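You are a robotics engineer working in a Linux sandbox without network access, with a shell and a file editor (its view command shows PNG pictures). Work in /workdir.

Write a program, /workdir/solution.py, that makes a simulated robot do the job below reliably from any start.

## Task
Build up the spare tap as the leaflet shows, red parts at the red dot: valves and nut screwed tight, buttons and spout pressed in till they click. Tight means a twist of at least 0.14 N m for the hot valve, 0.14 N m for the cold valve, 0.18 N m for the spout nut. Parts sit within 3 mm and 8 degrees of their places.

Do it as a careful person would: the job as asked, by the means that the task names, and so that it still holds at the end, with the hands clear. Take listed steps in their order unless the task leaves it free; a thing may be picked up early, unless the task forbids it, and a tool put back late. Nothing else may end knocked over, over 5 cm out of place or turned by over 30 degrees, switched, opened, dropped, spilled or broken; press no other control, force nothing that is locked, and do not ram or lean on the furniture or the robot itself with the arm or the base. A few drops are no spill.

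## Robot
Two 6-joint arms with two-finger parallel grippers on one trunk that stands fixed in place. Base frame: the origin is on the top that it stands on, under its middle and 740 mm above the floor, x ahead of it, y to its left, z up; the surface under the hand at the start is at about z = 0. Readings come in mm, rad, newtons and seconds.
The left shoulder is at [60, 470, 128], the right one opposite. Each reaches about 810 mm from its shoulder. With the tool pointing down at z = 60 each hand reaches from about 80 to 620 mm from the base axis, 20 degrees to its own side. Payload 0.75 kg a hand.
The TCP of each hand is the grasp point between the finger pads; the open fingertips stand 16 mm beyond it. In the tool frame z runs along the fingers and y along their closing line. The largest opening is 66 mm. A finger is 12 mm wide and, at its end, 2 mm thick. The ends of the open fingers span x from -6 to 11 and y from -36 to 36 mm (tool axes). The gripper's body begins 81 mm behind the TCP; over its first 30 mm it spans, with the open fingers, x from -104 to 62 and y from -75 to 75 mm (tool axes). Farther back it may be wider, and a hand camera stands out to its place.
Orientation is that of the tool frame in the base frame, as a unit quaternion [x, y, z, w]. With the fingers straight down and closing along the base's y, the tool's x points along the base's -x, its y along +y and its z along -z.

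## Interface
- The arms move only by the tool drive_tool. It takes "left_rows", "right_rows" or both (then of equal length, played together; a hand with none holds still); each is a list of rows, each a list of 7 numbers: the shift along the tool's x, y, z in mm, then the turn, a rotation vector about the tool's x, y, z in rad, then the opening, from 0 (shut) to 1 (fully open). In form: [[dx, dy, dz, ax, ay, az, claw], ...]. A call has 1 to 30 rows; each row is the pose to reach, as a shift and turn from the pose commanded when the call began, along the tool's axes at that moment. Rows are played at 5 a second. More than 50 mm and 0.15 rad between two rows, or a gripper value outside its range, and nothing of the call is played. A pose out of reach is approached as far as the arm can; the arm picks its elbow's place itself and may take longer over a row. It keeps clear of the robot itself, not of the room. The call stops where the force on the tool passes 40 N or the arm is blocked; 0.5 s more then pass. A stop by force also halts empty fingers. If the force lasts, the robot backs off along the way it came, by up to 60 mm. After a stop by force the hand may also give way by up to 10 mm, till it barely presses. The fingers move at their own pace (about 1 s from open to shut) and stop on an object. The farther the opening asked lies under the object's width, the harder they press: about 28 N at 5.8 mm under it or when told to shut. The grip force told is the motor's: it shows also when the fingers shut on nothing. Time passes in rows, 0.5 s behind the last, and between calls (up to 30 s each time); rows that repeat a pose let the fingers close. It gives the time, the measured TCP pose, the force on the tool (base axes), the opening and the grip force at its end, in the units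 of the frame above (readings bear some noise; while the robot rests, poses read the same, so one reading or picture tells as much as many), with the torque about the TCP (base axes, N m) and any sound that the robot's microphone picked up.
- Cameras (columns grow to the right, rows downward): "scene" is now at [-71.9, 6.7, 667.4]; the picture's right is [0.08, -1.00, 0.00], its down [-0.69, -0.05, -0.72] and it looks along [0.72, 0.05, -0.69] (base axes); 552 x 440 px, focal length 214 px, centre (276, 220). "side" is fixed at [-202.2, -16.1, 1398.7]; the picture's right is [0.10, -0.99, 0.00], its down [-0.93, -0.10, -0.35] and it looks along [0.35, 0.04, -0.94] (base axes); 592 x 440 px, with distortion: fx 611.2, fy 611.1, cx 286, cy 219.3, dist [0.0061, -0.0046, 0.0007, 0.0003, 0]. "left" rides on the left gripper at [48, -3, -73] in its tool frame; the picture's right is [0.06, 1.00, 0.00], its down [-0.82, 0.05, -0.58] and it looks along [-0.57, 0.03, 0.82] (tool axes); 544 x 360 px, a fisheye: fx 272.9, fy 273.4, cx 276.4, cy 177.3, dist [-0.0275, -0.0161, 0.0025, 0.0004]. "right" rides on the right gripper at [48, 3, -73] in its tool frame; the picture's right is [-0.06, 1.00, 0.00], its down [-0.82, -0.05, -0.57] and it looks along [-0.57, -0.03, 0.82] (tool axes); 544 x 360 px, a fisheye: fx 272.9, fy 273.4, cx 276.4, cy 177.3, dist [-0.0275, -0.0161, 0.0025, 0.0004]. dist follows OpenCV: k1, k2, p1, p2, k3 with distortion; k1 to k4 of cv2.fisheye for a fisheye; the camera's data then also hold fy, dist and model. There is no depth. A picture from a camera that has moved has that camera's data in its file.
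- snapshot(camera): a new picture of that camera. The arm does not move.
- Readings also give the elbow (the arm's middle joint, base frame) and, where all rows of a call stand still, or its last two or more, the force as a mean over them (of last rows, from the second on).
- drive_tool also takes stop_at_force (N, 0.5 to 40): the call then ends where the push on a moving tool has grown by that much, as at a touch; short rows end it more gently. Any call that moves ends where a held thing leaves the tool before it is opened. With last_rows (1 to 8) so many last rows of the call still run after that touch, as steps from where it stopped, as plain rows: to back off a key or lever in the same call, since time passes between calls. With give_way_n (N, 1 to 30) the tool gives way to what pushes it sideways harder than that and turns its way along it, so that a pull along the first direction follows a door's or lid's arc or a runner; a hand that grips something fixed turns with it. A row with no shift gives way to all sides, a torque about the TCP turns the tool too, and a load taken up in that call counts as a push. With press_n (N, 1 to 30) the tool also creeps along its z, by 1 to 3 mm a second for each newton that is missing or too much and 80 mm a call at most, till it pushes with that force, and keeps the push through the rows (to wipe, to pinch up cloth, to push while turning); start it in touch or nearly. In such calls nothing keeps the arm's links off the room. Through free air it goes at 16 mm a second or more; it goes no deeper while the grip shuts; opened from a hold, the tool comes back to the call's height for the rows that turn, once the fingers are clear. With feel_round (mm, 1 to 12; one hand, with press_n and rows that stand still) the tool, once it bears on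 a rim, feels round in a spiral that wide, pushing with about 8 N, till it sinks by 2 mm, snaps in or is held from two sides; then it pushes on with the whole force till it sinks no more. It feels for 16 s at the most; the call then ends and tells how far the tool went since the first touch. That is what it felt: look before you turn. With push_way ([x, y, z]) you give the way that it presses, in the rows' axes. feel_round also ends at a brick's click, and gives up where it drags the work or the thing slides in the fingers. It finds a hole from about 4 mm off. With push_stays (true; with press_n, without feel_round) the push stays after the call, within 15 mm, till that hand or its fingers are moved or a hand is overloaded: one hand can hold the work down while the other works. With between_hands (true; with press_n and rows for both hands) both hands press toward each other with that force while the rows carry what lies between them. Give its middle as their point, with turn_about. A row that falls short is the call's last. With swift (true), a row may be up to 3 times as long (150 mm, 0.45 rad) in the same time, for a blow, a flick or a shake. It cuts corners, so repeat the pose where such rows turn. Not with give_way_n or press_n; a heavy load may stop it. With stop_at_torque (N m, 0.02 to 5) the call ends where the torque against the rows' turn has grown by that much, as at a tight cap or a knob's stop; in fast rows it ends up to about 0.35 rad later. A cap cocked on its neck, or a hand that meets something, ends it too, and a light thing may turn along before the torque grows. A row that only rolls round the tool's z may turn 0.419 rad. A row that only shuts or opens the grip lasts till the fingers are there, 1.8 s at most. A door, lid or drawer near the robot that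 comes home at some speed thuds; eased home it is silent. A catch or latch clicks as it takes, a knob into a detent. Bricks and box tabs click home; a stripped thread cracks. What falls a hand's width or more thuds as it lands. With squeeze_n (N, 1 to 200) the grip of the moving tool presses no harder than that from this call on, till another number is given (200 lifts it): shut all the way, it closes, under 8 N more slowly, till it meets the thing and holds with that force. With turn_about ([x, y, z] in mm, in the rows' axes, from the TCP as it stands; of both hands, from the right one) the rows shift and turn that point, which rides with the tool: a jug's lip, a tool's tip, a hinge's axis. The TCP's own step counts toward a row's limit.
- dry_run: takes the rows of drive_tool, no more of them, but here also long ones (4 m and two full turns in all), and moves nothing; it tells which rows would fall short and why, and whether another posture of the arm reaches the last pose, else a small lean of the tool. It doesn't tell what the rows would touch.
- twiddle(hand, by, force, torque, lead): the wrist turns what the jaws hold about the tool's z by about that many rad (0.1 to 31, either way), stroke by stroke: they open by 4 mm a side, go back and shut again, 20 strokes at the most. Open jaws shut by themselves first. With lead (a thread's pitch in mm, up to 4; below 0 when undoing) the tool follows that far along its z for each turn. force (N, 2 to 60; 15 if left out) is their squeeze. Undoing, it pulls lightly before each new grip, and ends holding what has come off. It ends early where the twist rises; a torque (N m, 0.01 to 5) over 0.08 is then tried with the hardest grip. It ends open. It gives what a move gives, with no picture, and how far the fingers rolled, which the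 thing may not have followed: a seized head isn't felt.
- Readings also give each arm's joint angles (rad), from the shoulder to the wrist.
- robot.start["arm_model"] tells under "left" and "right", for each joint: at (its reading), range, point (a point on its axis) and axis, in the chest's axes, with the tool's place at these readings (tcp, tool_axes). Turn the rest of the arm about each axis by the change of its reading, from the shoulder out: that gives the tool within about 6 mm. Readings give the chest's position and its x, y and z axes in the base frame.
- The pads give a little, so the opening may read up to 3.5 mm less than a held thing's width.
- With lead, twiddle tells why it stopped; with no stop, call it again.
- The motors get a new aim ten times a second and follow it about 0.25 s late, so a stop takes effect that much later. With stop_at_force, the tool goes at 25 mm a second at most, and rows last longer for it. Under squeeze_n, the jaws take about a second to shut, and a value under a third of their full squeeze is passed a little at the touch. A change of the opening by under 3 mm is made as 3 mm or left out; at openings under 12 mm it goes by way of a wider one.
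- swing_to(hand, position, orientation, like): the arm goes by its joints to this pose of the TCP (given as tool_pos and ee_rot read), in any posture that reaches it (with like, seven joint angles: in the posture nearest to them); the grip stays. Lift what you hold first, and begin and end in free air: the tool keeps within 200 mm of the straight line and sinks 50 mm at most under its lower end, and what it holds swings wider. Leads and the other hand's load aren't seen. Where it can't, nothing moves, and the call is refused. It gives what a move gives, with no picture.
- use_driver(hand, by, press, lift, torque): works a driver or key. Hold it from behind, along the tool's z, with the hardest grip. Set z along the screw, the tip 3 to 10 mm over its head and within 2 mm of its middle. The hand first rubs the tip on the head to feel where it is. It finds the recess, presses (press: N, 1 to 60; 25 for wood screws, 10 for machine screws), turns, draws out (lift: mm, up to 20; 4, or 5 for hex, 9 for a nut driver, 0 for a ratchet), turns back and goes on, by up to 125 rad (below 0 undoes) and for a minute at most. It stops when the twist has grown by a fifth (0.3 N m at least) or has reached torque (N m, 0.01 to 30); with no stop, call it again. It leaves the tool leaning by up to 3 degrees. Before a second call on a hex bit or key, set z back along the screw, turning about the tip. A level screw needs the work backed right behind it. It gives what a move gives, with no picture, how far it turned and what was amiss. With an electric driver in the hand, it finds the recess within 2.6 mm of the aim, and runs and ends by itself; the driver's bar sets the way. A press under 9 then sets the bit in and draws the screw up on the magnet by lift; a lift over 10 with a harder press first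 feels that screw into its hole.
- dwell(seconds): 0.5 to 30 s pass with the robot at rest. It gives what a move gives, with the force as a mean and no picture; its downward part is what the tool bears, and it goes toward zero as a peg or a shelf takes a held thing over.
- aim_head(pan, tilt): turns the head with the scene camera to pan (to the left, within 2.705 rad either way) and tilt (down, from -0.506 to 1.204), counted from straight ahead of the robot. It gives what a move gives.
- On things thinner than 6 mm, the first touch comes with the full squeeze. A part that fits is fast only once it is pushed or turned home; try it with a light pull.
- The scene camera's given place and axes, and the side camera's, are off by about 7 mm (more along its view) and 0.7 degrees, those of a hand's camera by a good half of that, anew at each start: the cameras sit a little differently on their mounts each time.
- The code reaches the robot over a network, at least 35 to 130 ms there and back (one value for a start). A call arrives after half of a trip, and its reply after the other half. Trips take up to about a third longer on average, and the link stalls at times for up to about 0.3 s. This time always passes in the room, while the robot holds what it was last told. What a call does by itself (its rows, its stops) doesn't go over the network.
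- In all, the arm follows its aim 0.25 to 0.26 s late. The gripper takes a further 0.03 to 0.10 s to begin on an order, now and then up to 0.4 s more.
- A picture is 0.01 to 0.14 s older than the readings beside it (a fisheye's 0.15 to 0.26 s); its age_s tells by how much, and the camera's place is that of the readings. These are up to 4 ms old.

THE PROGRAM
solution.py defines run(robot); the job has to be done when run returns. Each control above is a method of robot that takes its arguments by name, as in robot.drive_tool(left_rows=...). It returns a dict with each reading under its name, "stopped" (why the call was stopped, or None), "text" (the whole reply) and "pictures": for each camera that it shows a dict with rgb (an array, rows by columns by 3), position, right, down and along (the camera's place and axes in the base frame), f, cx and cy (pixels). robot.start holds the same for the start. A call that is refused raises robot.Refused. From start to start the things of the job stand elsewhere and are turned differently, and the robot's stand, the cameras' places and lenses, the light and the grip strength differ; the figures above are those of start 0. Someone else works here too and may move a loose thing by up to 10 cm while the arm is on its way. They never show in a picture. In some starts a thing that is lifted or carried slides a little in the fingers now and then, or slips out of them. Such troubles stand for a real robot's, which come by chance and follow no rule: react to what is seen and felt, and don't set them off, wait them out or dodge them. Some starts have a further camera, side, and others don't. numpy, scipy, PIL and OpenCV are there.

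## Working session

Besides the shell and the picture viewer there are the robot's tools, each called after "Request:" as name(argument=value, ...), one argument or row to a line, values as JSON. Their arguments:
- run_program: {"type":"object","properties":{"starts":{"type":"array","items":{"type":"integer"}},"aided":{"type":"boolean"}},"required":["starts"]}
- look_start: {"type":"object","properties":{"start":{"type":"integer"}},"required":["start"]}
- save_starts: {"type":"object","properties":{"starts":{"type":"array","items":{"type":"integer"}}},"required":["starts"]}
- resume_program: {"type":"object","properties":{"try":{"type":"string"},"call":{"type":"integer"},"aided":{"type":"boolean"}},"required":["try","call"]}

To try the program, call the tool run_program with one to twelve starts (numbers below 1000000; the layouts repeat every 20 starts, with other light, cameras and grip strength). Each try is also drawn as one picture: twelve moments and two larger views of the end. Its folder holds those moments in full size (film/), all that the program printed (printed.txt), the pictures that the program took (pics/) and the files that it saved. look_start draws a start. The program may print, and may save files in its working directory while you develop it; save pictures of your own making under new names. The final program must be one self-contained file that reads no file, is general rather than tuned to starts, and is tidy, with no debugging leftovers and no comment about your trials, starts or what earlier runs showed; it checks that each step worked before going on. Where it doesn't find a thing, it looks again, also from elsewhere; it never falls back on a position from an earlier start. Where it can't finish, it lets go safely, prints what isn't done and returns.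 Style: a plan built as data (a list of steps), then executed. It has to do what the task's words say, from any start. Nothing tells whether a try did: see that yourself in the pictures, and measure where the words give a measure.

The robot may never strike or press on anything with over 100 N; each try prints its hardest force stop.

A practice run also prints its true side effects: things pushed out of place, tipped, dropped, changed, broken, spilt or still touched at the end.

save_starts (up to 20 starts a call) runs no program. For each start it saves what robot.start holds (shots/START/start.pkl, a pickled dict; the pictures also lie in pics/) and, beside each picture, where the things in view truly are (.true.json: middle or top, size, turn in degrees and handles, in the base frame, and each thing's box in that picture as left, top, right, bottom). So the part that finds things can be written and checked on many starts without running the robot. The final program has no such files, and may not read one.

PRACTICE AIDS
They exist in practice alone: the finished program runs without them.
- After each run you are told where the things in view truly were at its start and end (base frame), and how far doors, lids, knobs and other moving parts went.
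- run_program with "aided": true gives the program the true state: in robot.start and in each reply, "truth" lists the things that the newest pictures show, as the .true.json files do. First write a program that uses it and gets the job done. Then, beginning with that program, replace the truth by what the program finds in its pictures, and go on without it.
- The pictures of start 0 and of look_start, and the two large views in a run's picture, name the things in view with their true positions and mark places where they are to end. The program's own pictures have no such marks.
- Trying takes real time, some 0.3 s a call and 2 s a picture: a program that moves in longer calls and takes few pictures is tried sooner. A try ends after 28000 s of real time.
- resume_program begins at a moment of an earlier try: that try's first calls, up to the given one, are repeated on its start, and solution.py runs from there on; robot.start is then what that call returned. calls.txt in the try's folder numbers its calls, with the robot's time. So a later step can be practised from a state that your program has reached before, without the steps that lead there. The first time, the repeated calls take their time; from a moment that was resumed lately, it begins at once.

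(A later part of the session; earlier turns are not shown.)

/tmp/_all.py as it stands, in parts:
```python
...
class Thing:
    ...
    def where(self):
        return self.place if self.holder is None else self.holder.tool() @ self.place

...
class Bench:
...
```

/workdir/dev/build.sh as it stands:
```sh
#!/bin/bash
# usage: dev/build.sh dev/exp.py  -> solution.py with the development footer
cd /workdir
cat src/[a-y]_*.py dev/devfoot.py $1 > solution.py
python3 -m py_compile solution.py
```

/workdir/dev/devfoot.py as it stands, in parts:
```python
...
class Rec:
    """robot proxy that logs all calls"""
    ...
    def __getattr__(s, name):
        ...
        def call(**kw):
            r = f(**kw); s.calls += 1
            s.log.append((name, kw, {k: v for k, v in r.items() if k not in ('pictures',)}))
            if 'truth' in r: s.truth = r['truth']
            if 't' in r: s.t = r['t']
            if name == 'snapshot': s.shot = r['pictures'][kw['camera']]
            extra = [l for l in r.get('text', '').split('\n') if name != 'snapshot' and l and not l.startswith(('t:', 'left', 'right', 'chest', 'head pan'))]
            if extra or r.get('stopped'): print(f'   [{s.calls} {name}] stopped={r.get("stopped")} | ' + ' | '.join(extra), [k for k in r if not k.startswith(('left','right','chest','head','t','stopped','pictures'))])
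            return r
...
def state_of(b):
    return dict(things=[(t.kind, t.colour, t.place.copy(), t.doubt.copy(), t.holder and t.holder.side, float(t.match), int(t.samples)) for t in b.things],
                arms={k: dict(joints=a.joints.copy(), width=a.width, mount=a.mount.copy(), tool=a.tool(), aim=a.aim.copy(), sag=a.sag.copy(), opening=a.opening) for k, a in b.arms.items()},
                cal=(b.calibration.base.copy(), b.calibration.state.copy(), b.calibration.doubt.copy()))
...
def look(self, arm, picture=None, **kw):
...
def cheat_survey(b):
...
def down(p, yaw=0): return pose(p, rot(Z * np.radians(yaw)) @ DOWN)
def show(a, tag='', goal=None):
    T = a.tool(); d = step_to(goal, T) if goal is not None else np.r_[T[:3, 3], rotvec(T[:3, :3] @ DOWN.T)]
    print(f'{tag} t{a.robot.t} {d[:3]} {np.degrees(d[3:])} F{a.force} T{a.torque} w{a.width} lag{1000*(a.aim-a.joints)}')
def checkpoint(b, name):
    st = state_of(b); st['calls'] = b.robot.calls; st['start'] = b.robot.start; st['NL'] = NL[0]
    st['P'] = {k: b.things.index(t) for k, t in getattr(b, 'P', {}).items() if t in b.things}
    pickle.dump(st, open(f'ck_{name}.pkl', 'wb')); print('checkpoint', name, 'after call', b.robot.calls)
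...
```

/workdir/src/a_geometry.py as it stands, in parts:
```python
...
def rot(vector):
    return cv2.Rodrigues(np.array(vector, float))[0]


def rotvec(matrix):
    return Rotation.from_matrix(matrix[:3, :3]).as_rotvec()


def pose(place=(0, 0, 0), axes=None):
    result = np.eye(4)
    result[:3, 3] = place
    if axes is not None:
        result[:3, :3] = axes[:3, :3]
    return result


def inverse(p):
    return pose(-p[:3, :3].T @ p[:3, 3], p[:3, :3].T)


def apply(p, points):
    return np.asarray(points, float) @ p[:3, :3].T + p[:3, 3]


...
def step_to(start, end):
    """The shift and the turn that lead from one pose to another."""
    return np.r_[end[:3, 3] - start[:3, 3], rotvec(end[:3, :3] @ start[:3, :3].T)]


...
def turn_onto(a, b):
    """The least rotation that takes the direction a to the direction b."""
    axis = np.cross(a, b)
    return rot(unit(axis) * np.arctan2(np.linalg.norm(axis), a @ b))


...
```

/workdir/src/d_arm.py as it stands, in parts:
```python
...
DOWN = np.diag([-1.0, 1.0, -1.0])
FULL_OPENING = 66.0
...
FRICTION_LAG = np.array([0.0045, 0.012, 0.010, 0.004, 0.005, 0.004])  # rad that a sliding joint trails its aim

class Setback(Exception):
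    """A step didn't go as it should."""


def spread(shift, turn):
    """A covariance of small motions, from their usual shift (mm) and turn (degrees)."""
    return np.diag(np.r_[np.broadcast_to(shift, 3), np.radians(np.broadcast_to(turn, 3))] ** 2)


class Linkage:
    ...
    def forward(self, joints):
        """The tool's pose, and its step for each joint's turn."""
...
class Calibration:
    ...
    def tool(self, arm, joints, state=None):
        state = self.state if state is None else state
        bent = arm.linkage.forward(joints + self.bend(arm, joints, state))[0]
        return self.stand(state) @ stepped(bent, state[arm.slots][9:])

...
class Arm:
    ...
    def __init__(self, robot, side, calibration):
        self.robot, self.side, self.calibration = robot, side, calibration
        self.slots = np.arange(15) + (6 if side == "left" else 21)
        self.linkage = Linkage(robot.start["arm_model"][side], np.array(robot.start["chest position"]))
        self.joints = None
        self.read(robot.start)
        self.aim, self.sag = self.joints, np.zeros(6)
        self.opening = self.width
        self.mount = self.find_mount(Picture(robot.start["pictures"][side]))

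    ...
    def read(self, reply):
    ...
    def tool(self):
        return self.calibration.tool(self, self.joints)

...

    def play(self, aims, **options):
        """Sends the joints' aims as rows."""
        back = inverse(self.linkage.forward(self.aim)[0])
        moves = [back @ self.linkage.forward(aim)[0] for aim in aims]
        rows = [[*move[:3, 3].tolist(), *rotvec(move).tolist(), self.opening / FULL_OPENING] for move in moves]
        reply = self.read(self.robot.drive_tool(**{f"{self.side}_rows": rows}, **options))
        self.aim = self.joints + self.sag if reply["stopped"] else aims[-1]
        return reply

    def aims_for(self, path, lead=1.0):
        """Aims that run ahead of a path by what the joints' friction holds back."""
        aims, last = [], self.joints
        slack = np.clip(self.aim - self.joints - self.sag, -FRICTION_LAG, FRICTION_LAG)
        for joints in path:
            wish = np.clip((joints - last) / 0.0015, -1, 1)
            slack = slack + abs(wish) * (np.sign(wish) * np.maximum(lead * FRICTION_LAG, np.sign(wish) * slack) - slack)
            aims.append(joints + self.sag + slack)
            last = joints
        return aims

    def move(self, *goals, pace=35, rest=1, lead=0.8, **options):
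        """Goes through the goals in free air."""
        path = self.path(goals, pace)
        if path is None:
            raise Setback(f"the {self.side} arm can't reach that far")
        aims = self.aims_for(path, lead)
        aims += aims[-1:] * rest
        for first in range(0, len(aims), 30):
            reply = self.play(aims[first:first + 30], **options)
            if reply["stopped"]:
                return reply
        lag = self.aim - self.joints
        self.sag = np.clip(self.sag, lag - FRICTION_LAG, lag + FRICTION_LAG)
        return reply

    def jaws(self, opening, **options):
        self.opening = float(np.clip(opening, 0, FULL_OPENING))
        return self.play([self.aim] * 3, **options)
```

View /workdir/v/a.png

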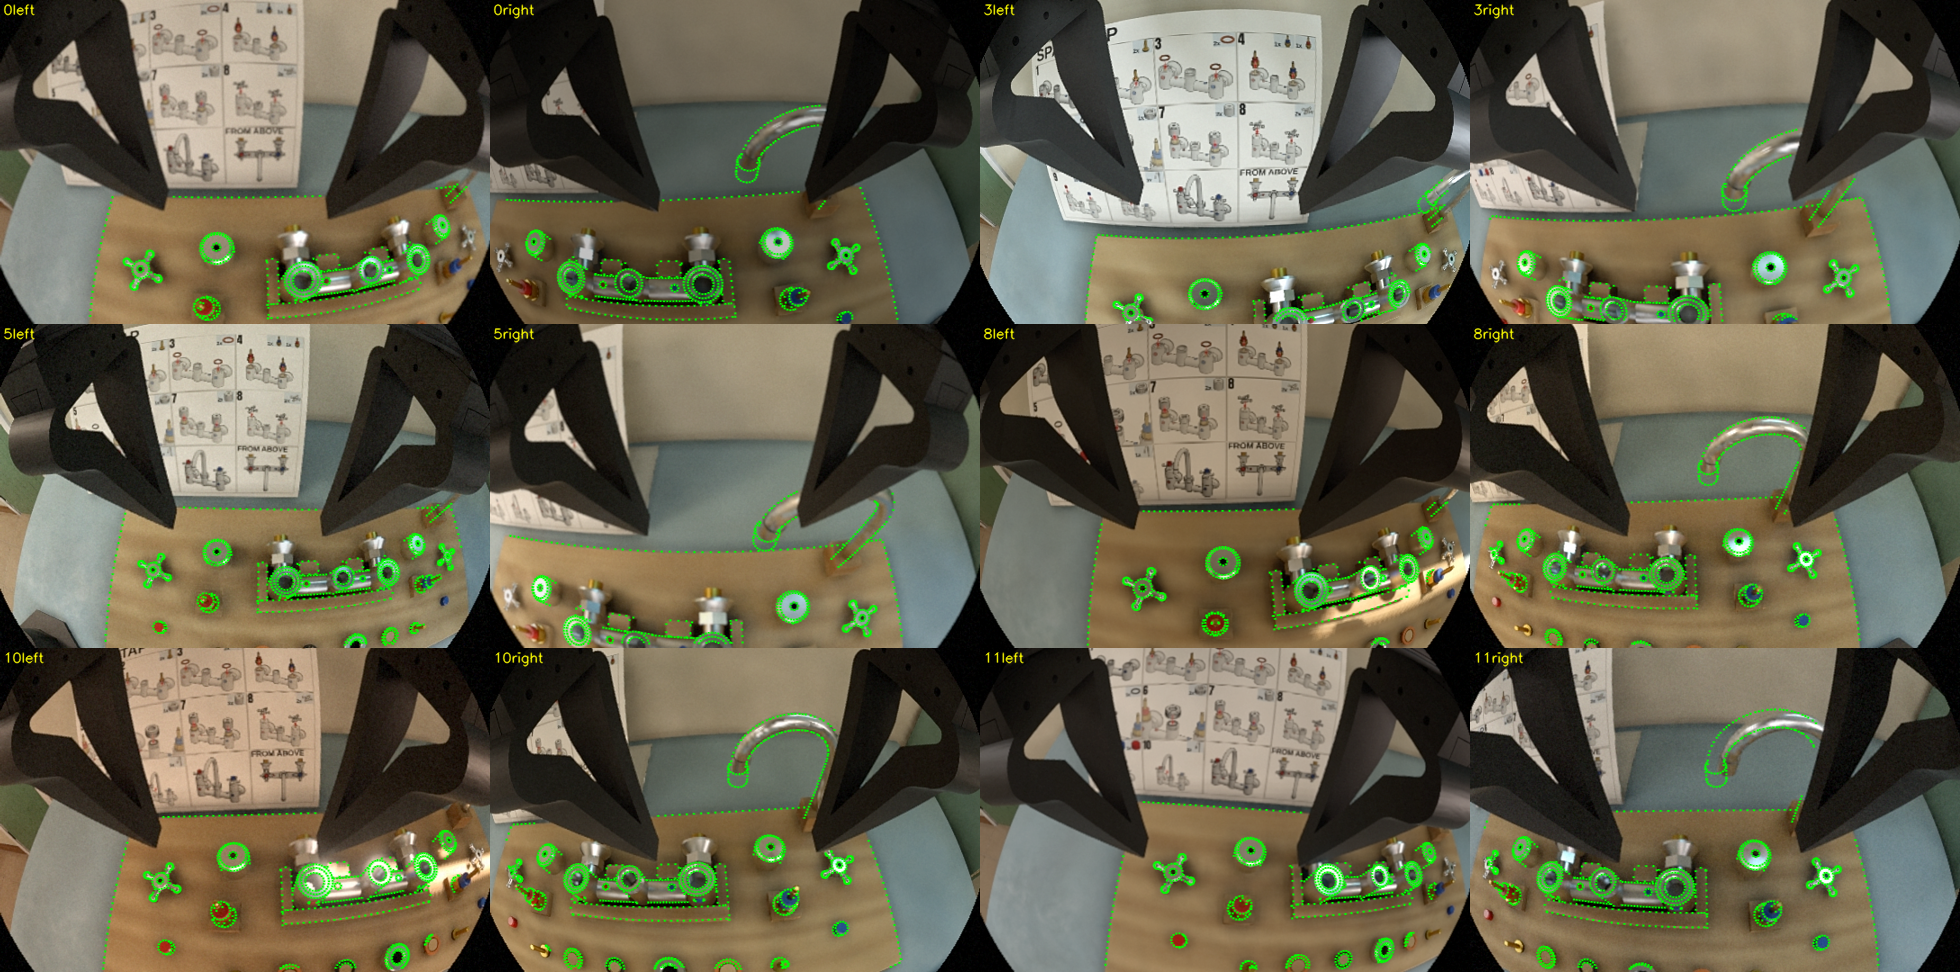

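Request:
run_program(
  starts=[0],
  aided=true,
)

```text
start 0: the program ran to its end; ended at 109 s after 114 calls; force stops 1, the hardest at 48 N; side effects: none; picture: runs/006_start0/film.png
truly, at the start (base frame, mm): valve jumper middle [223.0, 140.0, 42.0], turned -90.0 degrees; fibre washer middle [223.0, 80.0, 35.0], turned -90.0 degrees; valve shroud middle [368.0, 145.0, 41.0], turned -90.0 degrees; cross head middle [338.0, 240.0, 33.0], turned -110.0 degrees; valve jumper middle [223.0, -180.0, 42.0], turned -90.0 degrees; fibre washer middle [223.0, -120.0, 35.0], turned -90.0 degrees; valve shroud middle [368.0, -185.0, 41.0], turned -90.0 degrees; cross head middle [338.0, -280.0, 33.0], turned -70.0 degrees; spout seal middle [223.0, 15.0, 36.0], turned -90.0 degrees; hot valve middle [298.0, 155.0, 60.0], turned -90.0 degrees; index button middle [253.0, 225.0, 30.0], turned -90.0 degrees; cold valve middle [298.0, -195.0, 60.0], turned -90.0 degrees; index button middle [253.0, -265.0, 30.0], turned -90.0 degrees; spout nut middle [223.0, -55.0, 33.0], turned -90.0 degrees; swan neck spout middle [425.0, -205.0, 117.0], turned 180.0 degrees; mixer body middle [350.0, -20.0, 56.0], turned -90.0 degrees
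truly, at the end (base frame, mm): valve jumper middle [223.0, 140.0, 42.0], turned -90.0 degrees; fibre washer middle [223.0, 80.0, 35.0], turned -90.0 degrees; valve shroud middle [368.0, 145.0, 41.0], turned -90.0 degrees; cross head middle [338.0, 240.0, 33.0], turned -110.0 degrees; valve jumper middle [223.0, -180.0, 42.0], turned -90.0 degrees; fibre washer middle [223.0, -120.0, 35.0], turned -90.0 degrees; valve shroud middle [368.0, -185.0, 41.0], turned -90.0 degrees; cross head middle [338.0, -280.0, 33.0], turned -70.0 degrees; spout seal middle [223.0, 15.0, 36.0], turned -90.0 degrees; hot valve middle [298.0, 155.0, 60.0], turned -90.0 degrees; index button middle [253.0, 225.0, 30.0], turned -90.0 degrees; cold valve middle [298.0, -195.0, 60.0], turned -90.0 degrees; index button middle [253.0, -265.0, 30.0], turned -90.0 degrees; spout nut middle [223.0, -55.0, 33.0], turned -90.0 degrees; swan neck spout middle [425.0, -205.0, 117.0], turned -180.0 degrees; mixer body middle [350.0, -20.0, 56.0], turned -90.0 degrees
  15.95] [-0.99 -0.6   0.3 ] F[-1.   2.7 10.2] T[ 0.11  0.11 -0.05] w0.7 lag[  2.42 -55.54 -43.48  -0.53 110.65   3.46]
   [104 drive_tool] stopped=None | stops so far: 1, the hardest at 48 N ['stops so far']
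still t96.8 [-108.28  217.81   15.95] [-0.99 -0.6   0.3 ] F[-1.7  1.6 10.3] T[ 0.14  0.13 -0.04] w0.7 lag[  2.42 -55.54 -43.48  -0.53 110.65   3.46]
   [105 drive_tool] stopped=None | stops so far: 1, the hardest at 48 N ['stops so far']
press 20 t99.4 [-108.29  217.53   15.87] [-1.33 -0.59  0.3 ] F[-3.6  6.7 23.3] T[0.19 0.28 0.01] w1.4 lag[  3.74 -53.5  -46.57  -4.19 116.92   7.14]
  look 18 left call 106 match 0.42 corr [-0.01  0.04 -0.07] [ 0.03 -0.01 -0.02] tcp [-108.3   217.57   15.8 ] cpu 0.2
   [107 drive_tool] stopped=None | stops so far: 1, the hardest at 48 N ['stops so far']
still t100.8 [-108.3   217.47   15.8 ] [-1.3  -0.61  0.17] F[-3.7  7.2 23.9] T[ 0.18  0.28 -0.07] w1.4 lag[  3.57 -53.76 -46.23  -4.18 116.82   8.97]
   [108 drive_tool] stopped=None | stops so far: 1, the hardest at 48 N ['stops so far']
still t102.0 [-108.3   217.47   15.8 ] [-1.3  -0.61  0.17] F[-4.2  7.  23.4] T[ 0.23  0.29 -0.07] w1.4 lag[  3.57 -53.76 -46.23  -4.18 116.82   8.97]
   [109 drive_tool] stopped=None | stops so far: 1, the hardest at 48 N ['stops so far']
unpush t103.4 [-108.27  217.96   15.8 ] [-1.07 -0.61  0.17] F[ 1.   1.  10.7] T[-0.07  0.04 -0.04] w0.3 lag[  3.18 -65.78 -55.34  -2.17 134.44   7.85]
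   [110 drive_tool] stopped=None | stops so far: 1, the hardest at 48 N ['stops so far']
unpush t104.8 [-110.2   221.26   15.58] [-0.15 -0.04  0.41] F[ 1.   0.6 -1.3] T[-0.05 -0.06  0.02] w0.0 lag[  3.45 -76.77 -66.36  -4.04 137.65   5.58]
   [111 drive_tool] stopped=None | stops so far: 1, the hardest at 48 N ['stops so far']
unpush t106.2 [-110.67  222.85   18.45] [0.43 0.17 0.32] F[-0.1  0.6 -2.6] T[-0.06 -0.02  0.  ] w0.0 lag[  3.48 -82.38 -71.36  -2.52 137.54   6.81]
   [112 drive_tool] stopped=None | stops so far: 1, the hardest at 48 N ['stops so far']
unpush t107.6 [-111.08  223.23   23.29] [0.44 0.16 0.35] F[-0.4  0.3 -2. ] T[-0.05 -0.05  0.04] w0.0 lag[  2.55 -80.39 -77.69  -2.5  141.91   5.95]
   [113 drive_tool] stopped=None | stops so far: 1, the hardest at 48 N ['stops so far']
up t109.0 [-111.93  220.05   62.54] [-0.16  0.25 -0.43] F[-0.7 -0.1 -2.9] T[-0.09 -0.09 -0.03] w0.0 lag[ -0.05 -61.44 -91.49  -0.13 135.76  -1.64]
  look 19 left call 114 match 0.43 corr [-0.3  -0.05  0.07] [-0.03 -0.01  0.06] tcp [-112.24  220.     62.62] cpu 0.2
```

```bash
cd /workdir; grep -v "stops so far" runs/006_start0/printed.txt; grep -m3 "stops so far" runs/006_start0/printed.txt
```

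```text
  look 0 left call 1 match 0.44 corr [ 0.55 -5.73  0.16] [-0.03 -2.32 -2.95] tcp [ 20.05 131.87 229.06] cpu 0.6
  look 1 right call 2 match 0.44 corr [ 5.96 -1.32 -1.02] [-2.76 -2.24 -2.99] tcp [ 26.2  -94.68 227.15] cpu 0.6
move t3.5 [ 0.14  0.49 -1.55] [ 0.01  0.02 -0.02] F[ 2.5 -3.4 -0.3] T[ 0.07  0.04 -0.03] w66.0 lag[ 4.68 -9.22  2.24  3.25  1.16  4.76]
  look 2 left call 4 match 0.46 corr [-0.79 -0.58 -0.09] [-0.   -0.16 -0.08] tcp [-20.65 169.91 168.36] cpu 0.2
move t5.4 [-0.08  1.06 -1.29] [-0.38 -0.05  0.18] F[ 1.3 -1.6  1. ] T[0.08 0.03 0.01] w66.0 lag[ 7.49 -4.07 -2.34  0.22  6.93  5.56]
  look 3 left call 6 match 0.48 corr [-2.   -0.57  0.09] [ 0.03  0.12 -0.03] tcp [-82.08 240.49 128.8 ] cpu 0.2
move t8.1 [ 0.44  0.1  -0.64] [ 0.11 -0.39 -0.15] F[-1.8  3.  -1. ] T[-0.04  0.    0.04] w66.0 lag[  2.71   9.64 -10.18   3.54   1.06  -5.5 ]
  look 4 left call 8 match 0.46 corr [ 0.18 -1.55 -0.12] [-0.24 -0.12  0.02] tcp [-89.38 158.55  99.24] cpu 0.2
move t10.0 [ 0.02  0.   -0.22] [ 0.14  0.17 -0.19] F[2.5 2.3 0.5] T[-0.09  0.04 -0.03] w66.0 lag[ -2.43 -10.87   9.06  -0.1   -4.11  -5.37]
  look 5 right call 10 match 0.43 corr [-0.36  1.11 -1.16] [-0.38  0.1   0.12] tcp [ -20.35 -168.89  168.63] cpu 0.2
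move t11.9 [ 0.06 -1.01  0.38] [ 0.36 -0.37  0.23] F[ 2.   0.7 -0.4] T[-0.03  0.05 -0.01] w66.0 lag[ 1.74 -4.13  3.38  0.34  2.41  6.03]
  look 6 right call 12 match 0.47 corr [ 0.17 -0.16 -1.27] [-0.24  0.1   0.07] tcp [ -79.78 -241.17  129.11] cpu 0.2
move t14.6 [-0.09  0.21  0.49] [ 0.03 -0.16 -0.31] F[-1.  -2.2  0.1] T[-0.05  0.07  0.  ] w66.0 lag[ 1.51  9.29 -6.88  4.27 -4.43 -9.17]
  look 7 right call 14 match 0.49 corr [-0.13 -0.6  -0.21] [-0.02 -0.05 -0.1 ] tcp [ -90.22 -160.39  100.28] cpu 0.2
checkpoint a after call 14
goal [-88.74 158.68 106.4 ]
  fine t16.4 [-0.69 -0.53 -0.47] [ 0.17 -0.3  -0.06] F[-0.6  0.9 -1.4] T[-0.04 -0.05 -0.02] w66.0 lag[ -6.39  -9.82 -10.05   9.69   7.38  -4.94]
  fine t17.2 [-0.06 -0.26 -0.53] [0.18 0.04 0.17] F[ 0.8 -0.5 -1.3] T[-0.07 -0.08 -0.03] w66.0 lag[ -7.27 -12.92  -7.88  10.45   5.29  -9.1 ]
  fine t18.0 [-0.26  0.27 -0.19] [-0.28 -0.07  0.16] F[ 1.4 -2.6 -0.1] T[ 0.11  0.02 -0.04] w66.0 lag[ -7.06  -8.96   2.05   9.4    5.17 -11.44]
  fine t18.8 [ 1.18  0.62 -0.43] [-0.14  0.15 -0.06] F[-1.4  2.3 -0.8] T[-0.09  0.01  0.  ] w66.0 lag[ -0.4    8.95 -10.03   1.59   9.03  -3.9 ]
  fine t19.6 [ 0.37  0.32 -0.43] [-0.04  0.15  0.06] F[-1.2  2.6 -0.6] T[-0.11 -0.02  0.  ] w66.0 lag[  3.52   8.5  -10.95  -1.19   9.77  -1.35]
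goal [-89.79 158.93 100.72]
  fine t20.4 [-0.29  1.02  0.38] [ 0.3  -0.18 -0.21] F[-0.1 -0.7  1.9] T[0.06 0.06 0.  ] w66.0 lag[ 1.24 10.24  6.32  4.1  -3.24 -1.67]
  fine t21.2 [-0.51  0.26 -0.98] [0.3  0.17 0.02] F[-1.2  1.6  0.3] T[0.07 0.04 0.01] w66.0 lag[-5.34  6.96 -1.08  5.65 -6.68 -3.77]
  fine t22.0 [ 0.86 -0.85 -0.62] [-0.16 -0.06  0.01] F[ 2.5 -2.6  1.3] T[0.06 0.07 0.01] w66.0 lag[ -4.17 -12.92   4.23   3.97  -2.25  -5.77]
  fine t22.8 [-0.01  0.47 -0.03] [-0.04 -0.06  0.01] F[ 1.2 -2.   0.5] T[-0.1  -0.06 -0.02] w66.0 lag[  1.34 -10.93   3.28   3.9    4.18  -3.52]
  fine t23.6 [-0.01  0.28  0.08] [-0.16 -0.06  0.13] F[-0.4  1.2  0.7] T[0.05 0.07 0.02] w66.0 lag[  1.96  11.39 -12.18   4.56   7.67  -6.1 ]
  look 8 left call 25 match 0.49 corr [ 0.05  0.5  -0.26] [ 0.12 -0.04 -0.01] tcp [-89.75 159.71 100.55] cpu 0.2
goal [-76.96 169.47  92.96]
  fine t24.7 [ 0.23 -0.23 -0.53] [ 0.06 -0.1   0.06] F[0.8 0.1 1.9] T[ 0.05  0.01 -0.03] w66.0 lag[ -5.51   9.67   6.07   7.92   0.11 -11.35]
  fine t25.5 [ 0.18  0.85 -0.9 ] [ 0.07  0.36 -0.05] F[ 0.7 -1.  -0.8] T[-0.02 -0.1   0.  ] w66.0 lag[ -1.33 -11.77   4.89   2.77   4.59  -4.56]
  fine t26.2 [ 0.05  0.3  -0.84] [ 0.06  0.02 -0.05] F[-0.4  0.1 -1.7] T[0.   0.04 0.02] w66.0 lag[  2.97 -12.68  -8.76   0.98   0.48  -2.92]
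  fine t27.1 [ 0.04  0.29 -0.82] [ 0.06 -0.09 -0.06] F[ 0.2  0.8 -2.2] T[0.   0.04 0.02] w66.0 lag[  2.41 -12.95 -12.74   3.98   9.41  -3.22]
  fine t27.8 [-0.48 -0.85  0.54] [-0.05  0.25 -0.16] F[-0.8  0.6 -1.4] T[-0.07 -0.05  0.  ] w66.0 lag[ -0.21 -14.77  -8.48   2.71   5.66  -0.42]
goal [-92.53 158.75 100.08]
  fine t28.6 [ 0.23 -0.23 -0.7 ] [-0.16  0.14 -0.12] F[-0.5 -0.4 -2.4] T[-0.11 -0.03  0.  ] w66.0 lag[  4.65 -15.63 -12.16  -2.82  12.21   4.85]
  fine t29.4 [ 0.45 -0.02  1.62] [0.17 0.02 0.13] F[-1.1 -0.5 -2.7] T[-0.09 -0.01  0.01] w66.0 lag[  5.2  -16.44  -5.44  -1.83   3.43   2.85]
  fine t30.2 [-1.08 -0.45  1.37] [-0.07 -0.2  -0.11] F[ 1.7 -3.1 -0.4] T[ 0.04 -0.01  0.03] w66.0 lag[  0.59 -13.23   5.89   5.01   1.97  -5.91]
  fine t31.0 [-0.87 -0.13  1.15] [-0.06 -0.09 -0.22] F[ 1.1 -1.1  0.9] T[ 0.06 -0.01 -0.02] w66.0 lag[-5.67  8.15  6.05  5.98  0.43 -5.06]
  fine t31.8 [-0.03  0.9   0.53] [-0.17  0.03 -0.  ] F[-0.8 -0.7  1.7] T[ 0.11  0.03 -0.03] w66.0 lag[-3.78 12.75  1.97  4.19  2.35  1.05]
  look 9 left call 36 match 0.49 corr [-0.39 -0.62 -0.23] [ 0.02 -0.   -0.05] tcp [-92.95 159.03 100.39] cpu 0.2
goal [-113.25  157.81   87.54]
  fine t33.0 [-0.17  0.72  0.28] [ 0.27 -0.03  0.1 ] F[ 0.9 -3.3  0.8] T[ 0.05  0.08 -0.02] w66.0 lag[ 1.12 -9.21  6.52  1.64 -3.64 -2.58]
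  fine t33.8 [-0.39  0.41  0.2 ] [ 0.26 -0.14  0.21] F[ 0.7 -2.  -0.6] T[0.04 0.06 0.02] w66.0 lag[ -5.24  -8.57   7.43   9.46  -7.67 -13.16]
  fine t34.5 [-0.43 -1.43 -0.01] [-0.4   0.2  -0.48] F[ 0.4 -3.3  0.6] T[0.09 0.01 0.  ] w66.0 lag[-4.65 -9.06  7.95  3.08 -2.69 -1.88]
  fine t35.3 [-0.3  -0.44 -0.1 ] [-0.18  0.09 -0.02] F[ 1.4 -1.4 -1. ] T[-0.09  0.02 -0.01] w66.0 lag[-1.46 -8.63  7.02 -0.62  4.16 -0.26]
  fine t36.1 [0.85 1.04 0.01] [ 0.27 -0.14  0.1 ] F[ 0.  -0.9 -0.7] T[0.01 0.05 0.01] w66.0 lag[ 0.11 -2.9  -3.53  3.8   0.66 -2.6 ]
goal [-91.46 158.91  99.37]
  fine t36.9 [ 1.34 -0.55  0.19] [-0.16 -0.19  0.19] F[-0.3  3.1 -1. ] T[-0.06 -0.07  0.02] w66.0 lag[ -3.44   9.37  -8.27   8.54   6.35 -10.01]
  fine t37.7 [-0.13  0.4  -0.37] [ 0.08  0.15 -0.26] F[ 0.6 -1.3 -0.3] T[-0.06 -0.03  0.01] w66.0 lag[ 3.52  0.46  5.41  6.71  5.1  -3.75]
  fine t38.5 [ 0.15 -0.14 -0.41] [-0.05 -0.19 -0.15] F[ 0.8 -1.2  0. ] T[0.06 0.06 0.03] w66.0 lag[ 2.28 -2.76 -2.13  4.12  2.31 -2.25]
  fine t39.3 [-0.15 -0.57 -0.07] [-0.16  0.27  0.2 ] F[-0.9  0.9 -1.6] T[-0.06 -0.08 -0.02] w66.0 lag[-1.46 -0.99 -8.76  2.08  5.7  -2.03]
  fine t40.1 [-0.03 -0.1   0.05] [ 0.18  0.04 -0.03] F[ 1.9 -2.5 -0.4] T[ 0.   -0.03  0.01] w66.0 lag[ 1.97 -9.24  6.57  2.2   1.73 -2.45]
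  look 10 left call 47 match 0.49 corr [ 0.26  0.14 -0.15] [-0.01 -0.03  0.05] tcp [-91.24 158.95  99.27] cpu 0.2
goal [ -85.88 -149.57   98.71]
  fine t41.8 [-0.12  0.49 -0.88] [-0.01  0.12  0.34] F[-0.9 -2.1 -1.3] T[ 0.06 -0.05 -0.01] w66.0 lag[ 3.33  6.81 -7.9   2.51  5.33  4.47]
  fine t42.6 [ 0.43  0.01 -0.03] [-0.23 -0.01  0.21] F[ 1.3  2.  -1.5] T[-0.01  0.02  0.02] w66.0 lag[  3.17 -12.4   -0.45  -0.65   1.42   7.2 ]
  fine t43.4 [ 0.21 -0.26  0.28] [ 0.13 -0.23 -0.12] F[ 1.2  3.5 -0.4] T[-0.08  0.02  0.02] w66.0 lag[ 1.89 -9.17  5.07  6.07  0.07  3.7 ]
  fine t44.2 [ 0.01  0.21 -0.16] [-0.11  0.1  -0.24] F[-1.4 -2.  -0.9] T[0.05 0.   0.01] w66.0 lag[ 0.09  6.91 -5.76  5.43  1.88 -3.92]
  fine t45.0 [-0.79 -0.27  0.25] [0.12 0.01 0.23] F[1.4 2.1 0.7] T[-0.03  0.03 -0.01] w66.0 lag[-0.7  -6.64  4.83  1.35 -2.07 -0.58]
goal [ -87.27 -161.33  100.7 ]
  fine t45.8 [-0.47 -1.82 -0.65] [-0.04 -0.06  0.12] F[ 2.7  0.7 -0.2] T[-0.03  0.07 -0.01] w66.0 lag[-2.85 -5.03 -0.17  0.92  6.73 -0.79]
  fine t46.6 [-0.45 -1.01 -0.45] [-0.26  0.02 -0.35] F[-1.5 -1.9 -1.4] T[ 0.08 -0.02  0.01] w66.0 lag[-0.41  9.59 -9.99  6.93  4.26 -4.34]
  fine t47.4 [-1.11  0.48 -0.43] [0.19 0.17 0.12] F[-1.2 -2.   0. ] T[-0.03  0.    0.03] w66.0 lag[ -3.19  10.38 -12.44   2.39   0.77  -1.65]
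  fine t48.2 [ 0.52 -0.1   0.14] [-0.03 -0.08 -0.23] F[-0.5 -1.7 -1.6] T[ 0.06 -0.05 -0.01] w66.0 lag[ -2.81  10.16 -11.68   1.23   5.44  -1.03]
  fine t49.2 [-0.44 -1.02  0.14] [-0.27  0.15  0.1 ] F[-0.4 -0.1 -0.2] T[-0.06 -0.01  0.01] w66.0 lag[ 0.38  7.53 -2.52  6.25 -2.   -1.48]
  look 11 right call 58 match 0.50 corr [ 0.35 -0.16 -0.11] [-0.05 -0.   -0.1 ] tcp [ -87.36 -162.52  100.74] cpu 0.2
goal [ -80.97 -159.06   92.57]
  fine t50.2 [-0.22  0.79  0.62] [0.36 0.24 0.22] F[-1.4 -2.6 -0.3] T[-0.06  0.08  0.01] w66.0 lag[-1.22 10.19 -7.74 -1.09 -1.08  5.3 ]
  fine t51.1 [ 0.05  0.16 -0.25] [-0.18 -0.15 -0.12] F[-1.8 -1.1  0.1] T[ 0.06 -0.04  0.02] w66.0 lag[ 1.22  8.49  2.03  3.07  3.37 -0.83]
  fine t51.9 [-0.68  0.12 -0.02] [-0.08  0.21 -0.12] F[ 1.1  1.6 -0.6] T[-0.05  0.02 -0.02] w66.0 lag[ -4.07 -11.16   6.11   3.54  -3.2   -3.59]
  fine t52.8 [ 0.88 -0.14  0.51] [ 0.39 -0.22  0.01] F[ 1.6  2.3 -0.5] T[-0.01  0.02  0.01] w66.0 lag[-1.48 -6.73  2.54 -0.49  3.68 -0.82]
  fine t53.6 [-0.58  0.28  1.33] [ 0.17 -0.13 -0.12] F[-2.1 -3.   0.1] T[ 0.05 -0.03 -0.03] w66.0 lag[  1.41  13.3  -10.62   0.09   5.5   -0.95]
goal [ -91.84 -160.92  100.44]
  fine t54.4 [-1.04  0.73  0.16] [-0.13 -0.12 -0.18] F[1.6 1.6 0.2] T[0.11 0.01 0.  ] w66.0 lag[-1.97 -9.13  7.09  5.18  3.99 -6.46]
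  fine t55.2 [-0.08 -0.73  0.44] [ 0.07  0.03 -0.06] F[1.1 3.3 0.3] T[-0.09  0.    0.01] w66.0 lag[-2.1  -5.93  4.93  5.04 -2.41 -5.66]
  fine t56.0 [ 0.6  -0.21  0.34] [ 0.19 -0.08  0.06] F[-0.8 -1.8 -0.3] T[-0.03  0.08 -0.03] w66.0 lag[  5.71  13.21 -11.95   0.75   0.36   1.24]
  fine t56.8 [-0.29  0.7  -0.26] [-0.03  0.01 -0.06] F[-1.3 -1.9 -0.7] T[ 0.04 -0.02 -0.01] w66.0 lag[  3.88  11.07 -10.36   0.51   5.71  -1.61]
  fine t57.5 [-0.66  0.11 -0.53] [-0.26  0.    0.06] F[1.6 2.8 0.6] T[ 0.05 -0.04 -0.04] w66.0 lag[ -5.61 -10.68   6.52   3.11   3.11  -8.73]
  look 12 right call 69 match 0.50 corr [ 0.2   0.04 -0.03] [ 0.03  0.03 -0.1 ] tcp [ -92.3  -160.76   99.87] cpu 0.2
goal [-100.1  -162.09   98.41]
  fine t58.6 [-0.01 -1.08  0.5 ] [ 0.26 -0.09  0.01] F[1.3 2.1 0.4] T[-0.06  0.06  0.02] w66.0 lag[ 4.65 -4.1   0.64  5.26  1.81  0.78]
  fine t59.4 [-0.39 -0.14  0.32] [ 0.05 -0.11 -0.11] F[-0.7 -2.  -0.7] T[ 0.02  0.   -0.04] w66.0 lag[  2.98  13.31 -12.06   3.55   6.61  -3.38]
  fine t60.2 [-0.1   0.26  0.21] [ 0.05 -0.11 -0.11] F[-0.6 -1.5 -0.3] T[ 0.07 -0.02 -0.03] w66.0 lag[ -4.94  14.05 -12.15   7.58   7.6  -10.34]
  fine t61.0 [0.3  0.21 0.09] [-0.32  0.22 -0.  ] F[-1.  -2.2 -0.7] T[ 0.06 -0.08 -0.01] w66.0 lag[-3.9   8.91 -5.85  6.74 -0.34 -9.14]
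  fine t61.8 [-0.04 -0.37 -0.7 ] [0.03 0.01 0.02] F[1.8 2.2 1.2] T[-0.04  0.04  0.03] w66.0 lag[ 1.6  -7.06  2.5   2.67  1.61 -2.88]
goal [ -88.92 -159.57  100.71]
  fine t62.6 [-0.52 -1.28 -0.  ] [-0.14  0.06  0.34] F[-0.5 -1.9 -1.1] T[ 0.05  0.01 -0.04] w66.0 lag[ -3.59  14.3  -13.58   2.32   4.47  -3.65]
  fine t63.4 [ 0.44  0.53 -0.32] [-0.13  0.05  0.11] F[-1.2 -1.3 -0.3] T[-0.05  0.03  0.02] w66.0 lag[-2.   10.27 -9.96  3.9  -3.45 -1.26]
  fine t64.2 [ 0.02 -0.26  0.37] [ 0.22 -0.05 -0.11] F[2.1 2.6 0.4] T[-0.06  0.04  0.02] w66.0 lag[-0.4  -3.84  1.67  3.55 -0.42 -1.69]
  fine t64.9 [-0.06 -0.48  0.87] [0.09 0.06 0.11] F[-2.4 -2.3 -0.9] T[ 0.09 -0.02 -0.02] w66.0 lag[  3.84  14.86 -11.95  -0.74   3.8    0.69]
  fine t65.7 [ 0.32  0.35 -0.51] [-0.01 -0.06  0.12] F[-0.6 -1.1  0.3] T[-0.02  0.05 -0.05] w66.0 lag[  3.58  13.02 -11.57   0.32  -0.66   2.18]
  look 13 right call 80 match 0.50 corr [-0.53 -0.68 -0.07] [-0.12  0.05 -0.05] tcp [ -89.12 -159.9   100.13] cpu 0.2
  look 14 left call 83 match 0.45 corr [-1.05 -0.24  0.06] [-0.01  0.01  0.02] tcp [-111.4   218.82   36.7 ] cpu 0.2
above t69.6 [-111.4   218.82   36.7 ] [-0.2   0.13 -0.12] F[ 0.6 -2.1  1.6] T[ 0.11  0.   -0.01] w0.0 lag[-5.2  12.2   9.65  4.11 -6.08 -5.56]
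   [84 drive_tool] stopped=stopped in row 9 (left hand): the force on the tool changed by as much as was asked; the commanded pose now lies on the row's line, as far along as the tool got | stopped in row 9 (left hand): the force on the tool changed by as much as was asked; the commanded pose now lies on the row's line, as far along as the tool got []
touch t72.4 [-109.45  219.79   15.59] [-0.01  0.09  0.32] F[ 0.3 -0.7  5.9] T[-0.1  -0.03  0.03] w0.0 lag[-0.98  0.75 -0.35  4.54 -1.08 -6.01]
  look 15 left call 85 match 0.42 corr [-0.09 -0.16  0.23] [-0.03 -0.01 -0.02] tcp [-109.54  219.64   15.81] cpu 0.2
still t73.8 [-109.54  219.74   15.81] [-0.05  0.09  0.3 ] F[ 0.9 -2.7  2.6] T[-0.04  0.    0.01] w0.0 lag[-0.82  1.   -0.67  4.54 -1.02 -5.85]
still t75.0 [-109.54  219.74   15.81] [-0.05  0.09  0.3 ] F[ 1.3 -3.7  2.2] T[-0.03 -0.03  0.03] w0.0 lag[-0.82  1.   -0.67  4.54 -1.02 -5.85]
push t76.4 [-109.55  219.73   15.83] [-0.16 -0.03  0.3 ] F[ 0.3 -0.3  9. ] T[ 0.07  0.05 -0.01] w0.0 lag[-1.38  9.32  1.37  5.86 -8.64 -7.52]
push t77.8 [-109.55  219.81   15.75] [-0.28 -0.14  0.3 ] F[-2.1  4.6 14.9] T[ 0.04 -0.01 -0.01] w0.0 lag[ -1.78  17.77   2.86   7.18 -15.84  -9.03]
push t79.2 [-109.55  219.82   15.85] [-0.28 -0.14  0.3 ] F[-3.2  5.5 18.4] T[ 0.15  0.08 -0.01] w0.0 lag[ -1.78  24.96   6.78   7.56 -26.94  -9.65]
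push t80.5 [-109.55  219.81   15.75] [-0.28 -0.14  0.3 ] F[-6.6 11.3 29.7] T[ 0.24  0.2  -0.06] w0.0 lag[ -1.78  31.8   10.32   7.93 -37.32 -10.24]
push t81.5 [-109.67  219.37   15.89] [-0.29 -0.36  0.29] F[-0.5  0.6  0. ] T[-0.1  0.   0. ] w0.0 lag[-0.98  0.75 -0.35  4.54 -1.08 -6.01]
  look 16 left call 93 match 0.43 corr [ 0.03 -0.17 -0.  ] [-0.05 -0.    0.03] tcp [-109.64  219.21   15.88] cpu 0.2
unpush t83.2 [-110.44  221.18   16.02] [ 0.13 -0.03  0.33] F[ 0.6 -0.5 -1.3] T[-0.08  0.    0.05] w0.0 lag[ 0.64 -7.45 -6.12  2.35  2.95 -2.78]
unpush t84.6 [-111.27  222.53   17.5 ] [0.36 0.08 0.22] F[-0.2 -0.2 -2.2] T[-0.05 -0.07 -0.03] w0.0 lag[  0.13 -10.93 -12.26   2.29   8.08  -1.03]
unpush t85.9 [-111.28  222.92   22.12] [0.37 0.06 0.25] F[ 1.2 -0.2 -2.7] T[-0.03 -0.09  0.  ] w0.0 lag[  0.33  -8.41 -12.81   2.32   6.11  -0.88]
unpush t87.3 [-110.82  222.88   25.84] [0.38 0.05 0.27] F[-0.2 -0.5 -1.5] T[-0.07 -0.02 -0.02] w0.0 lag[  1.31  -9.58 -12.45   2.33   6.89   0.15]
unpush t88.7 [-110.35  222.96   30.06] [0.4  0.03 0.3 ] F[-0.1  0.3 -1.8] T[-0.07 -0.04  0.  ] w0.0 lag[  2.46  -9.44 -11.68   2.38   5.94   1.27]
unpush t90.1 [-110.18  222.65   34.47] [0.41 0.13 0.33] F[ 0.9  0.1 -1.6] T[-0.06 -0.05 -0.02] w0.0 lag[  3.26 -10.08  -9.22   0.36   3.16   3.15]
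unpush t91.5 [-110.13  222.5    37.48] [0.53 0.12 0.35] F[-0.6 -0.6 -1.6] T[-0.09 -0.06  0.04] w0.0 lag[  2.33 -13.38  -9.15   1.36   4.65   1.74]
press 8 t94.2 [-107.89  217.86   16.23] [-1.   -0.59  0.3 ] F[-1.7  3.1  9.2] T[ 0.16  0.14 -0.04] w0.7 lag[  2.42 -55.54 -43.48  -0.53 110.65   3.46]
  look 17 left call 102 match 0.43 corr [-0.39 -0.05 -0.27] [ 0.01 -0.    0.  ] tcp [-108.28  217.81   15.95] cpu 0.2
still t95.6 [-108.28  217.81   15.95] [-0.99 -0.6   0.3 ] F[-1.   2.7 10.2] T[ 0.11  0.11 -0.05] w0.7 lag[  2.42 -55.54 -43.48  -0.53 110.65   3.46]
still t96.8 [-108.28  217.81   15.95] [-0.99 -0.6   0.3 ] F[-1.7  1.6 10.3] T[ 0.14  0.13 -0.04] w0.7 lag[  2.42 -55.54 -43.48  -0.53 110.65   3.46]
press 20 t99.4 [-108.29  217.53   15.87] [-1.33 -0.59  0.3 ] F[-3.6  6.7 23.3] T[0.19 0.28 0.01] w1.4 lag[  3.74 -53.5  -46.57  -4.19 116.92   7.14]
  look 18 left call 106 match 0.42 corr [-0.01  0.04 -0.07] [ 0.03 -0.01 -0.02] tcp [-108.3   217.57   15.8 ] cpu 0.2
still t100.8 [-108.3   217.47   15.8 ] [-1.3  -0.61  0.17] F[-3.7  7.2 23.9] T[ 0.18  0.28 -0.07] w1.4 lag[  3.57 -53.76 -46.23  -4.18 116.82   8.97]
still t102.0 [-108.3   217.47   15.8 ] [-1.3  -0.61  0.17] F[-4.2  7.  23.4] T[ 0.23  0.29 -0.07] w1.4 lag[  3.57 -53.76 -46.23  -4.18 116.82   8.97]
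unpush t103.4 [-108.27  217.96   15.8 ] [-1.07 -0.61  0.17] F[ 1.   1.  10.7] T[-0.07  0.04 -0.04] w0.3 lag[  3.18 -65.78 -55.34  -2.17 134.44   7.85]
unpush t104.8 [-110.2   221.26   15.58] [-0.15 -0.04  0.41] F[ 1.   0.6 -1.3] T[-0.05 -0.06  0.02] w0.0 lag[  3.45 -76.77 -66.36  -4.04 137.65   5.58]
unpush t106.2 [-110.67  222.85   18.45] [0.43 0.17 0.32] F[-0.1  0.6 -2.6] T[-0.06 -0.02  0.  ] w0.0 lag[  3.48 -82.38 -71.36  -2.52 137.54   6.81]
unpush t107.6 [-111.08  223.23   23.29] [0.44 0.16 0.35] F[-0.4  0.3 -2. ] T[-0.05 -0.05  0.04] w0.0 lag[  2.55 -80.39 -77.69  -2.5  141.91   5.95]
up t109.0 [-111.93  220.05   62.54] [-0.16  0.25 -0.43] F[-0.7 -0.1 -2.9] T[-0.09 -0.09 -0.03] w0.0 lag[ -0.05 -61.44 -91.49  -0.13 135.76  -1.64]
  look 19 left call 114 match 0.43 corr [-0.3  -0.05  0.07] [-0.03 -0.01  0.06] tcp [-112.24  220.     62.62] cpu 0.2
   [92 drive_tool] stopped=stopped in row 3 (left hand): the force on the tool passed its limit at 48 N (the readings are from after the stop); the commanded pose is now the measured one | stops so far: 1, the hardest at 48 N | stopped in row 3 (left hand): the force on the tool passed its limit at 48 N (the readings are from after the stop); the commanded pose is now the measured one ['stops so far']
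   [94 drive_tool] stopped=None | stops so far: 1, the hardest at 48 N ['stops so far']
   [95 drive_tool] stopped=None | stops so far: 1, the hardest at 48 N ['stops so far']
```

```bash
cd /workdir; python3 - <<'E'
s=open('src/d_arm.py').read()
s=s.replace("self.aim, self.sag = self.joints, np.zeros(6)","self.aim = self.joints")
s=s[:s.index('    def play(')]+'''    def play(self, aims, **options):
        """Sends the joints' aims as rows."""
        back = inverse(self.linkage.forward(self.aim)[0])
        moves = [back @ self.linkage.forward(aim)[0] for aim in aims]
        rows = [[*move[:3, 3].tolist(), *rotvec(move).tolist(), self.opening / FULL_OPENING] for move in moves]
        reply = self.read(self.robot.drive_tool(**{f"{self.side}_rows": rows}, **options))
        self.aim = self.joints if reply["stopped"] else aims[-1]
        if "press_n" in options and not reply["stopped"]:
            self.aim = self.joints - self.strain(self.force)
        return reply

    def strain(self, force):
        """How far the joints give under a force on the tool, in the base's axes."""
        return force @ self.linkage.forward(self.joints)[1][:3] / 1000 / STIFFNESS

    def aims_for(self, path, lead=0.8):
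        """Aims that run ahead of a path by what the joints' friction holds back."""
        aims, last = [], self.joints
        slack = np.clip(self.aim - self.joints, -FRICTION_LAG, FRICTION_LAG)
        for joints in path:
            wish = np.clip((joints - last) / 0.0015, -1, 1)
            slack = slack + abs(wish) * (np.sign(wish) * np.maximum(lead * FRICTION_LAG, np.sign(wish) * slack) - slack)
            aims.append(joints + slack)
            last = joints
        return aims

    def move(self, *goals, pace=35, rest=1, **options):
        """Goes through the goals in free air."""
        path = self.path(goals, pace)
        if path is None:
            raise Setback(f"the {self.side} arm can't reach that far")
        aims = self.aims_for(path)
        aims += aims[-1:] * rest
        for first in range(0, len(aims), 30):
            reply = self.play(aims[first:first + 30], **options)
            if reply["stopped"]:
                return reply
        self.aim = self.joints + np.clip(self.aim - self.joints, -FRICTION_LAG, FRICTION_LAG)
        return reply

    def jaws(self, opening, **options):
        self.opening = float(np.clip(opening, 0, FULL_OPENING))
        return self.play([self.aim] * 3, **options)
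'''
s=s.replace('''aim


class Setback''','''aim
STIFFNESS = np.array([100, 250, 220, 40, 40, 20])  # N m / rad


class Setback''')
open('src/d_arm.py','w').write(s)
s=open('dev/devfoot.py').read()
s=s.replace(" sag=a.sag.copy(),","").replace(" 'sag',","").replace("'chest', 'head pan'))]","'chest', 'head pan', 'stops so far'))]").replace("'stopped','pictures'))])","'stop','pictures'))] or '')").replace("stopped={r.get(\"stopped\")} | ","")
s+='''
def up(T, dz): return pose([0, 0, dz]) @ T
def truth(b, name):
    print('   truth', [(t['centre'], t['yaw'], t['tilt'], t['foot_top_z']) for t in b.robot.truth if name in t['name']])
def near(a, goal, tol=0.5, tries=4):
    for i in range(tries):
        d = step_to(goal(), a.tool())
        if i and np.hypot(*d[:2]) < tol and abs(d[2]) < 2 * tol: break
        a.move(goal(), rest=0 if np.linalg.norm(d[:3]) < 5 else 1, pace=20)
    show(a, f'   near{i}', goal())
def xpick(b, a, part, tip, opening, dx=3.5, yaw=0, squeeze=200, clear=45, lift=30):
    def goal(dz=0):
        return pose(part.place[:3, 3] + Z * (tip + 15.8 + dz), rot(Z * np.radians(yaw)) @ DOWN) @ pose([-dx, 0, 0])
    a.opening = opening
    T = a.tool(); hi = max(T[2, 3], 135)
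    a.move(up(T, hi - T[2, 3]), up(goal(), hi - goal()[2, 3]), goal(clear)); b.look(a)
    a.move(goal(8), pace=20); b.look(a)
    near(a, goal); b.look(a); show(a, 'at grip', goal())
    a.jaws(0, squeeze_n=squeeze); show(a, 'shut', goal()); print('   grip force', b.robot.log[-1][2][a.side + '_gripper_force'])
    part.place = inverse(a.tool()) @ part.place; part.holder = a; part.place[1, 3] = 0; part.doubt = spread([0.7, 0.3, 0.5], [1, 2, 1])
    b.look(a)
    a.move(up(a.tool(), lift), pace=10); b.look(a); show(a, 'lifted')
def carry_goal(a, part, at, dz, yaw=0, upright=True):
    T = down([0, 0, 0], yaw)
    if upright: T = pose(axes=turn_onto((T @ part.place)[:3, 2], Z)) @ T
    return pose(at() + Z * dz - (T @ part.place)[:3, 3]) @ T
def xcarry(b, a, part, at, dzs, yaw=0, upright=True):
    T = a.tool(); g = carry_goal(a, part, at, dzs[0], yaw, upright); hi = max(T[2, 3], g[2, 3], 135)
    a.move(up(T, hi - T[2, 3]), up(g, hi - g[2, 3]), g); b.look(a)
    for dz in dzs[1:]:
        near(a, lambda: carry_goal(a, part, at, dz, yaw, upright)); b.look(a); rel(part, at)
def rel(part, at, tag=''):
    W = part.where(); print(f'   {tag} {part.kind} rel {W[:3,3]-at()} tilt {np.degrees(W[:2,2])} m{part.match:.2f}/{part.samples}')
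def letgo(b, a, part, opening, lift=25, sd=(1.5, 3)):
    part.place = part.where(); part.holder = None; part.doubt = spread(sd[0], sd[1])
    a.jaws(opening); b.look(a); a.move(up(a.tool(), lift), pace=15); a.jaws(60); part.doubt = spread(sd[0], sd[1]); b.look(a)
def port(b, s, z): return lambda: apply(b.body.place, [0, 75 * s, z])
'''
open('dev/devfoot.py','w').write(s)
E
cat > dev/x2.py <<'E'
def experiment(robot):
    b = Bench(Rec(robot)); cheat_survey(b)
    L, R = b.arms['left'], b.arms['right']
    for a in (L, R): b.look(a)
    R.move(down([-130, -300, 220])); b.look(R)
    a = L; part = b.P['jumper', 'left']; at = port(b, 1, 58)
    xpick(b, a, part, 28, 30); truth(b, 'jumper')
    xcarry(b, a, part, at, [30, 4, 3]); truth(b, 'jumper')
    checkpoint(b, 'j')
    for dz in (-8, -16, -22, -27, -32):
        r = a.move(carry_goal(a, part, at, dz), pace=3, stop_at_force=5); show(a, 'down'); b.look(a); rel(part, at); truth(b, 'jumper')
        if r['stopped']: break
    letgo(b, a, part, 12); rel(part, at); truth(b, 'jumper')
    checkpoint(b, 'j2')
    part = b.P['washer', 'left']
    xpick(b, a, part, -0.5, 45); truth(b, 'washer')
    xcarry(b, a, part, at, [30, 12, 3, 3]); truth(b, 'washer')
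    checkpoint(b, 'w')
    r = a.move(carry_goal(a, part, at, -3), pace=2, stop_at_force=4); show(a, 'down'); b.look(a); rel(part, at); truth(b, 'washer')
    letgo(b, a, part, 36); rel(part, at); truth(b, 'washer')
    checkpoint(b, 'w2')
E
dev/build.sh dev/x2.py
```

```text
(no output)
```

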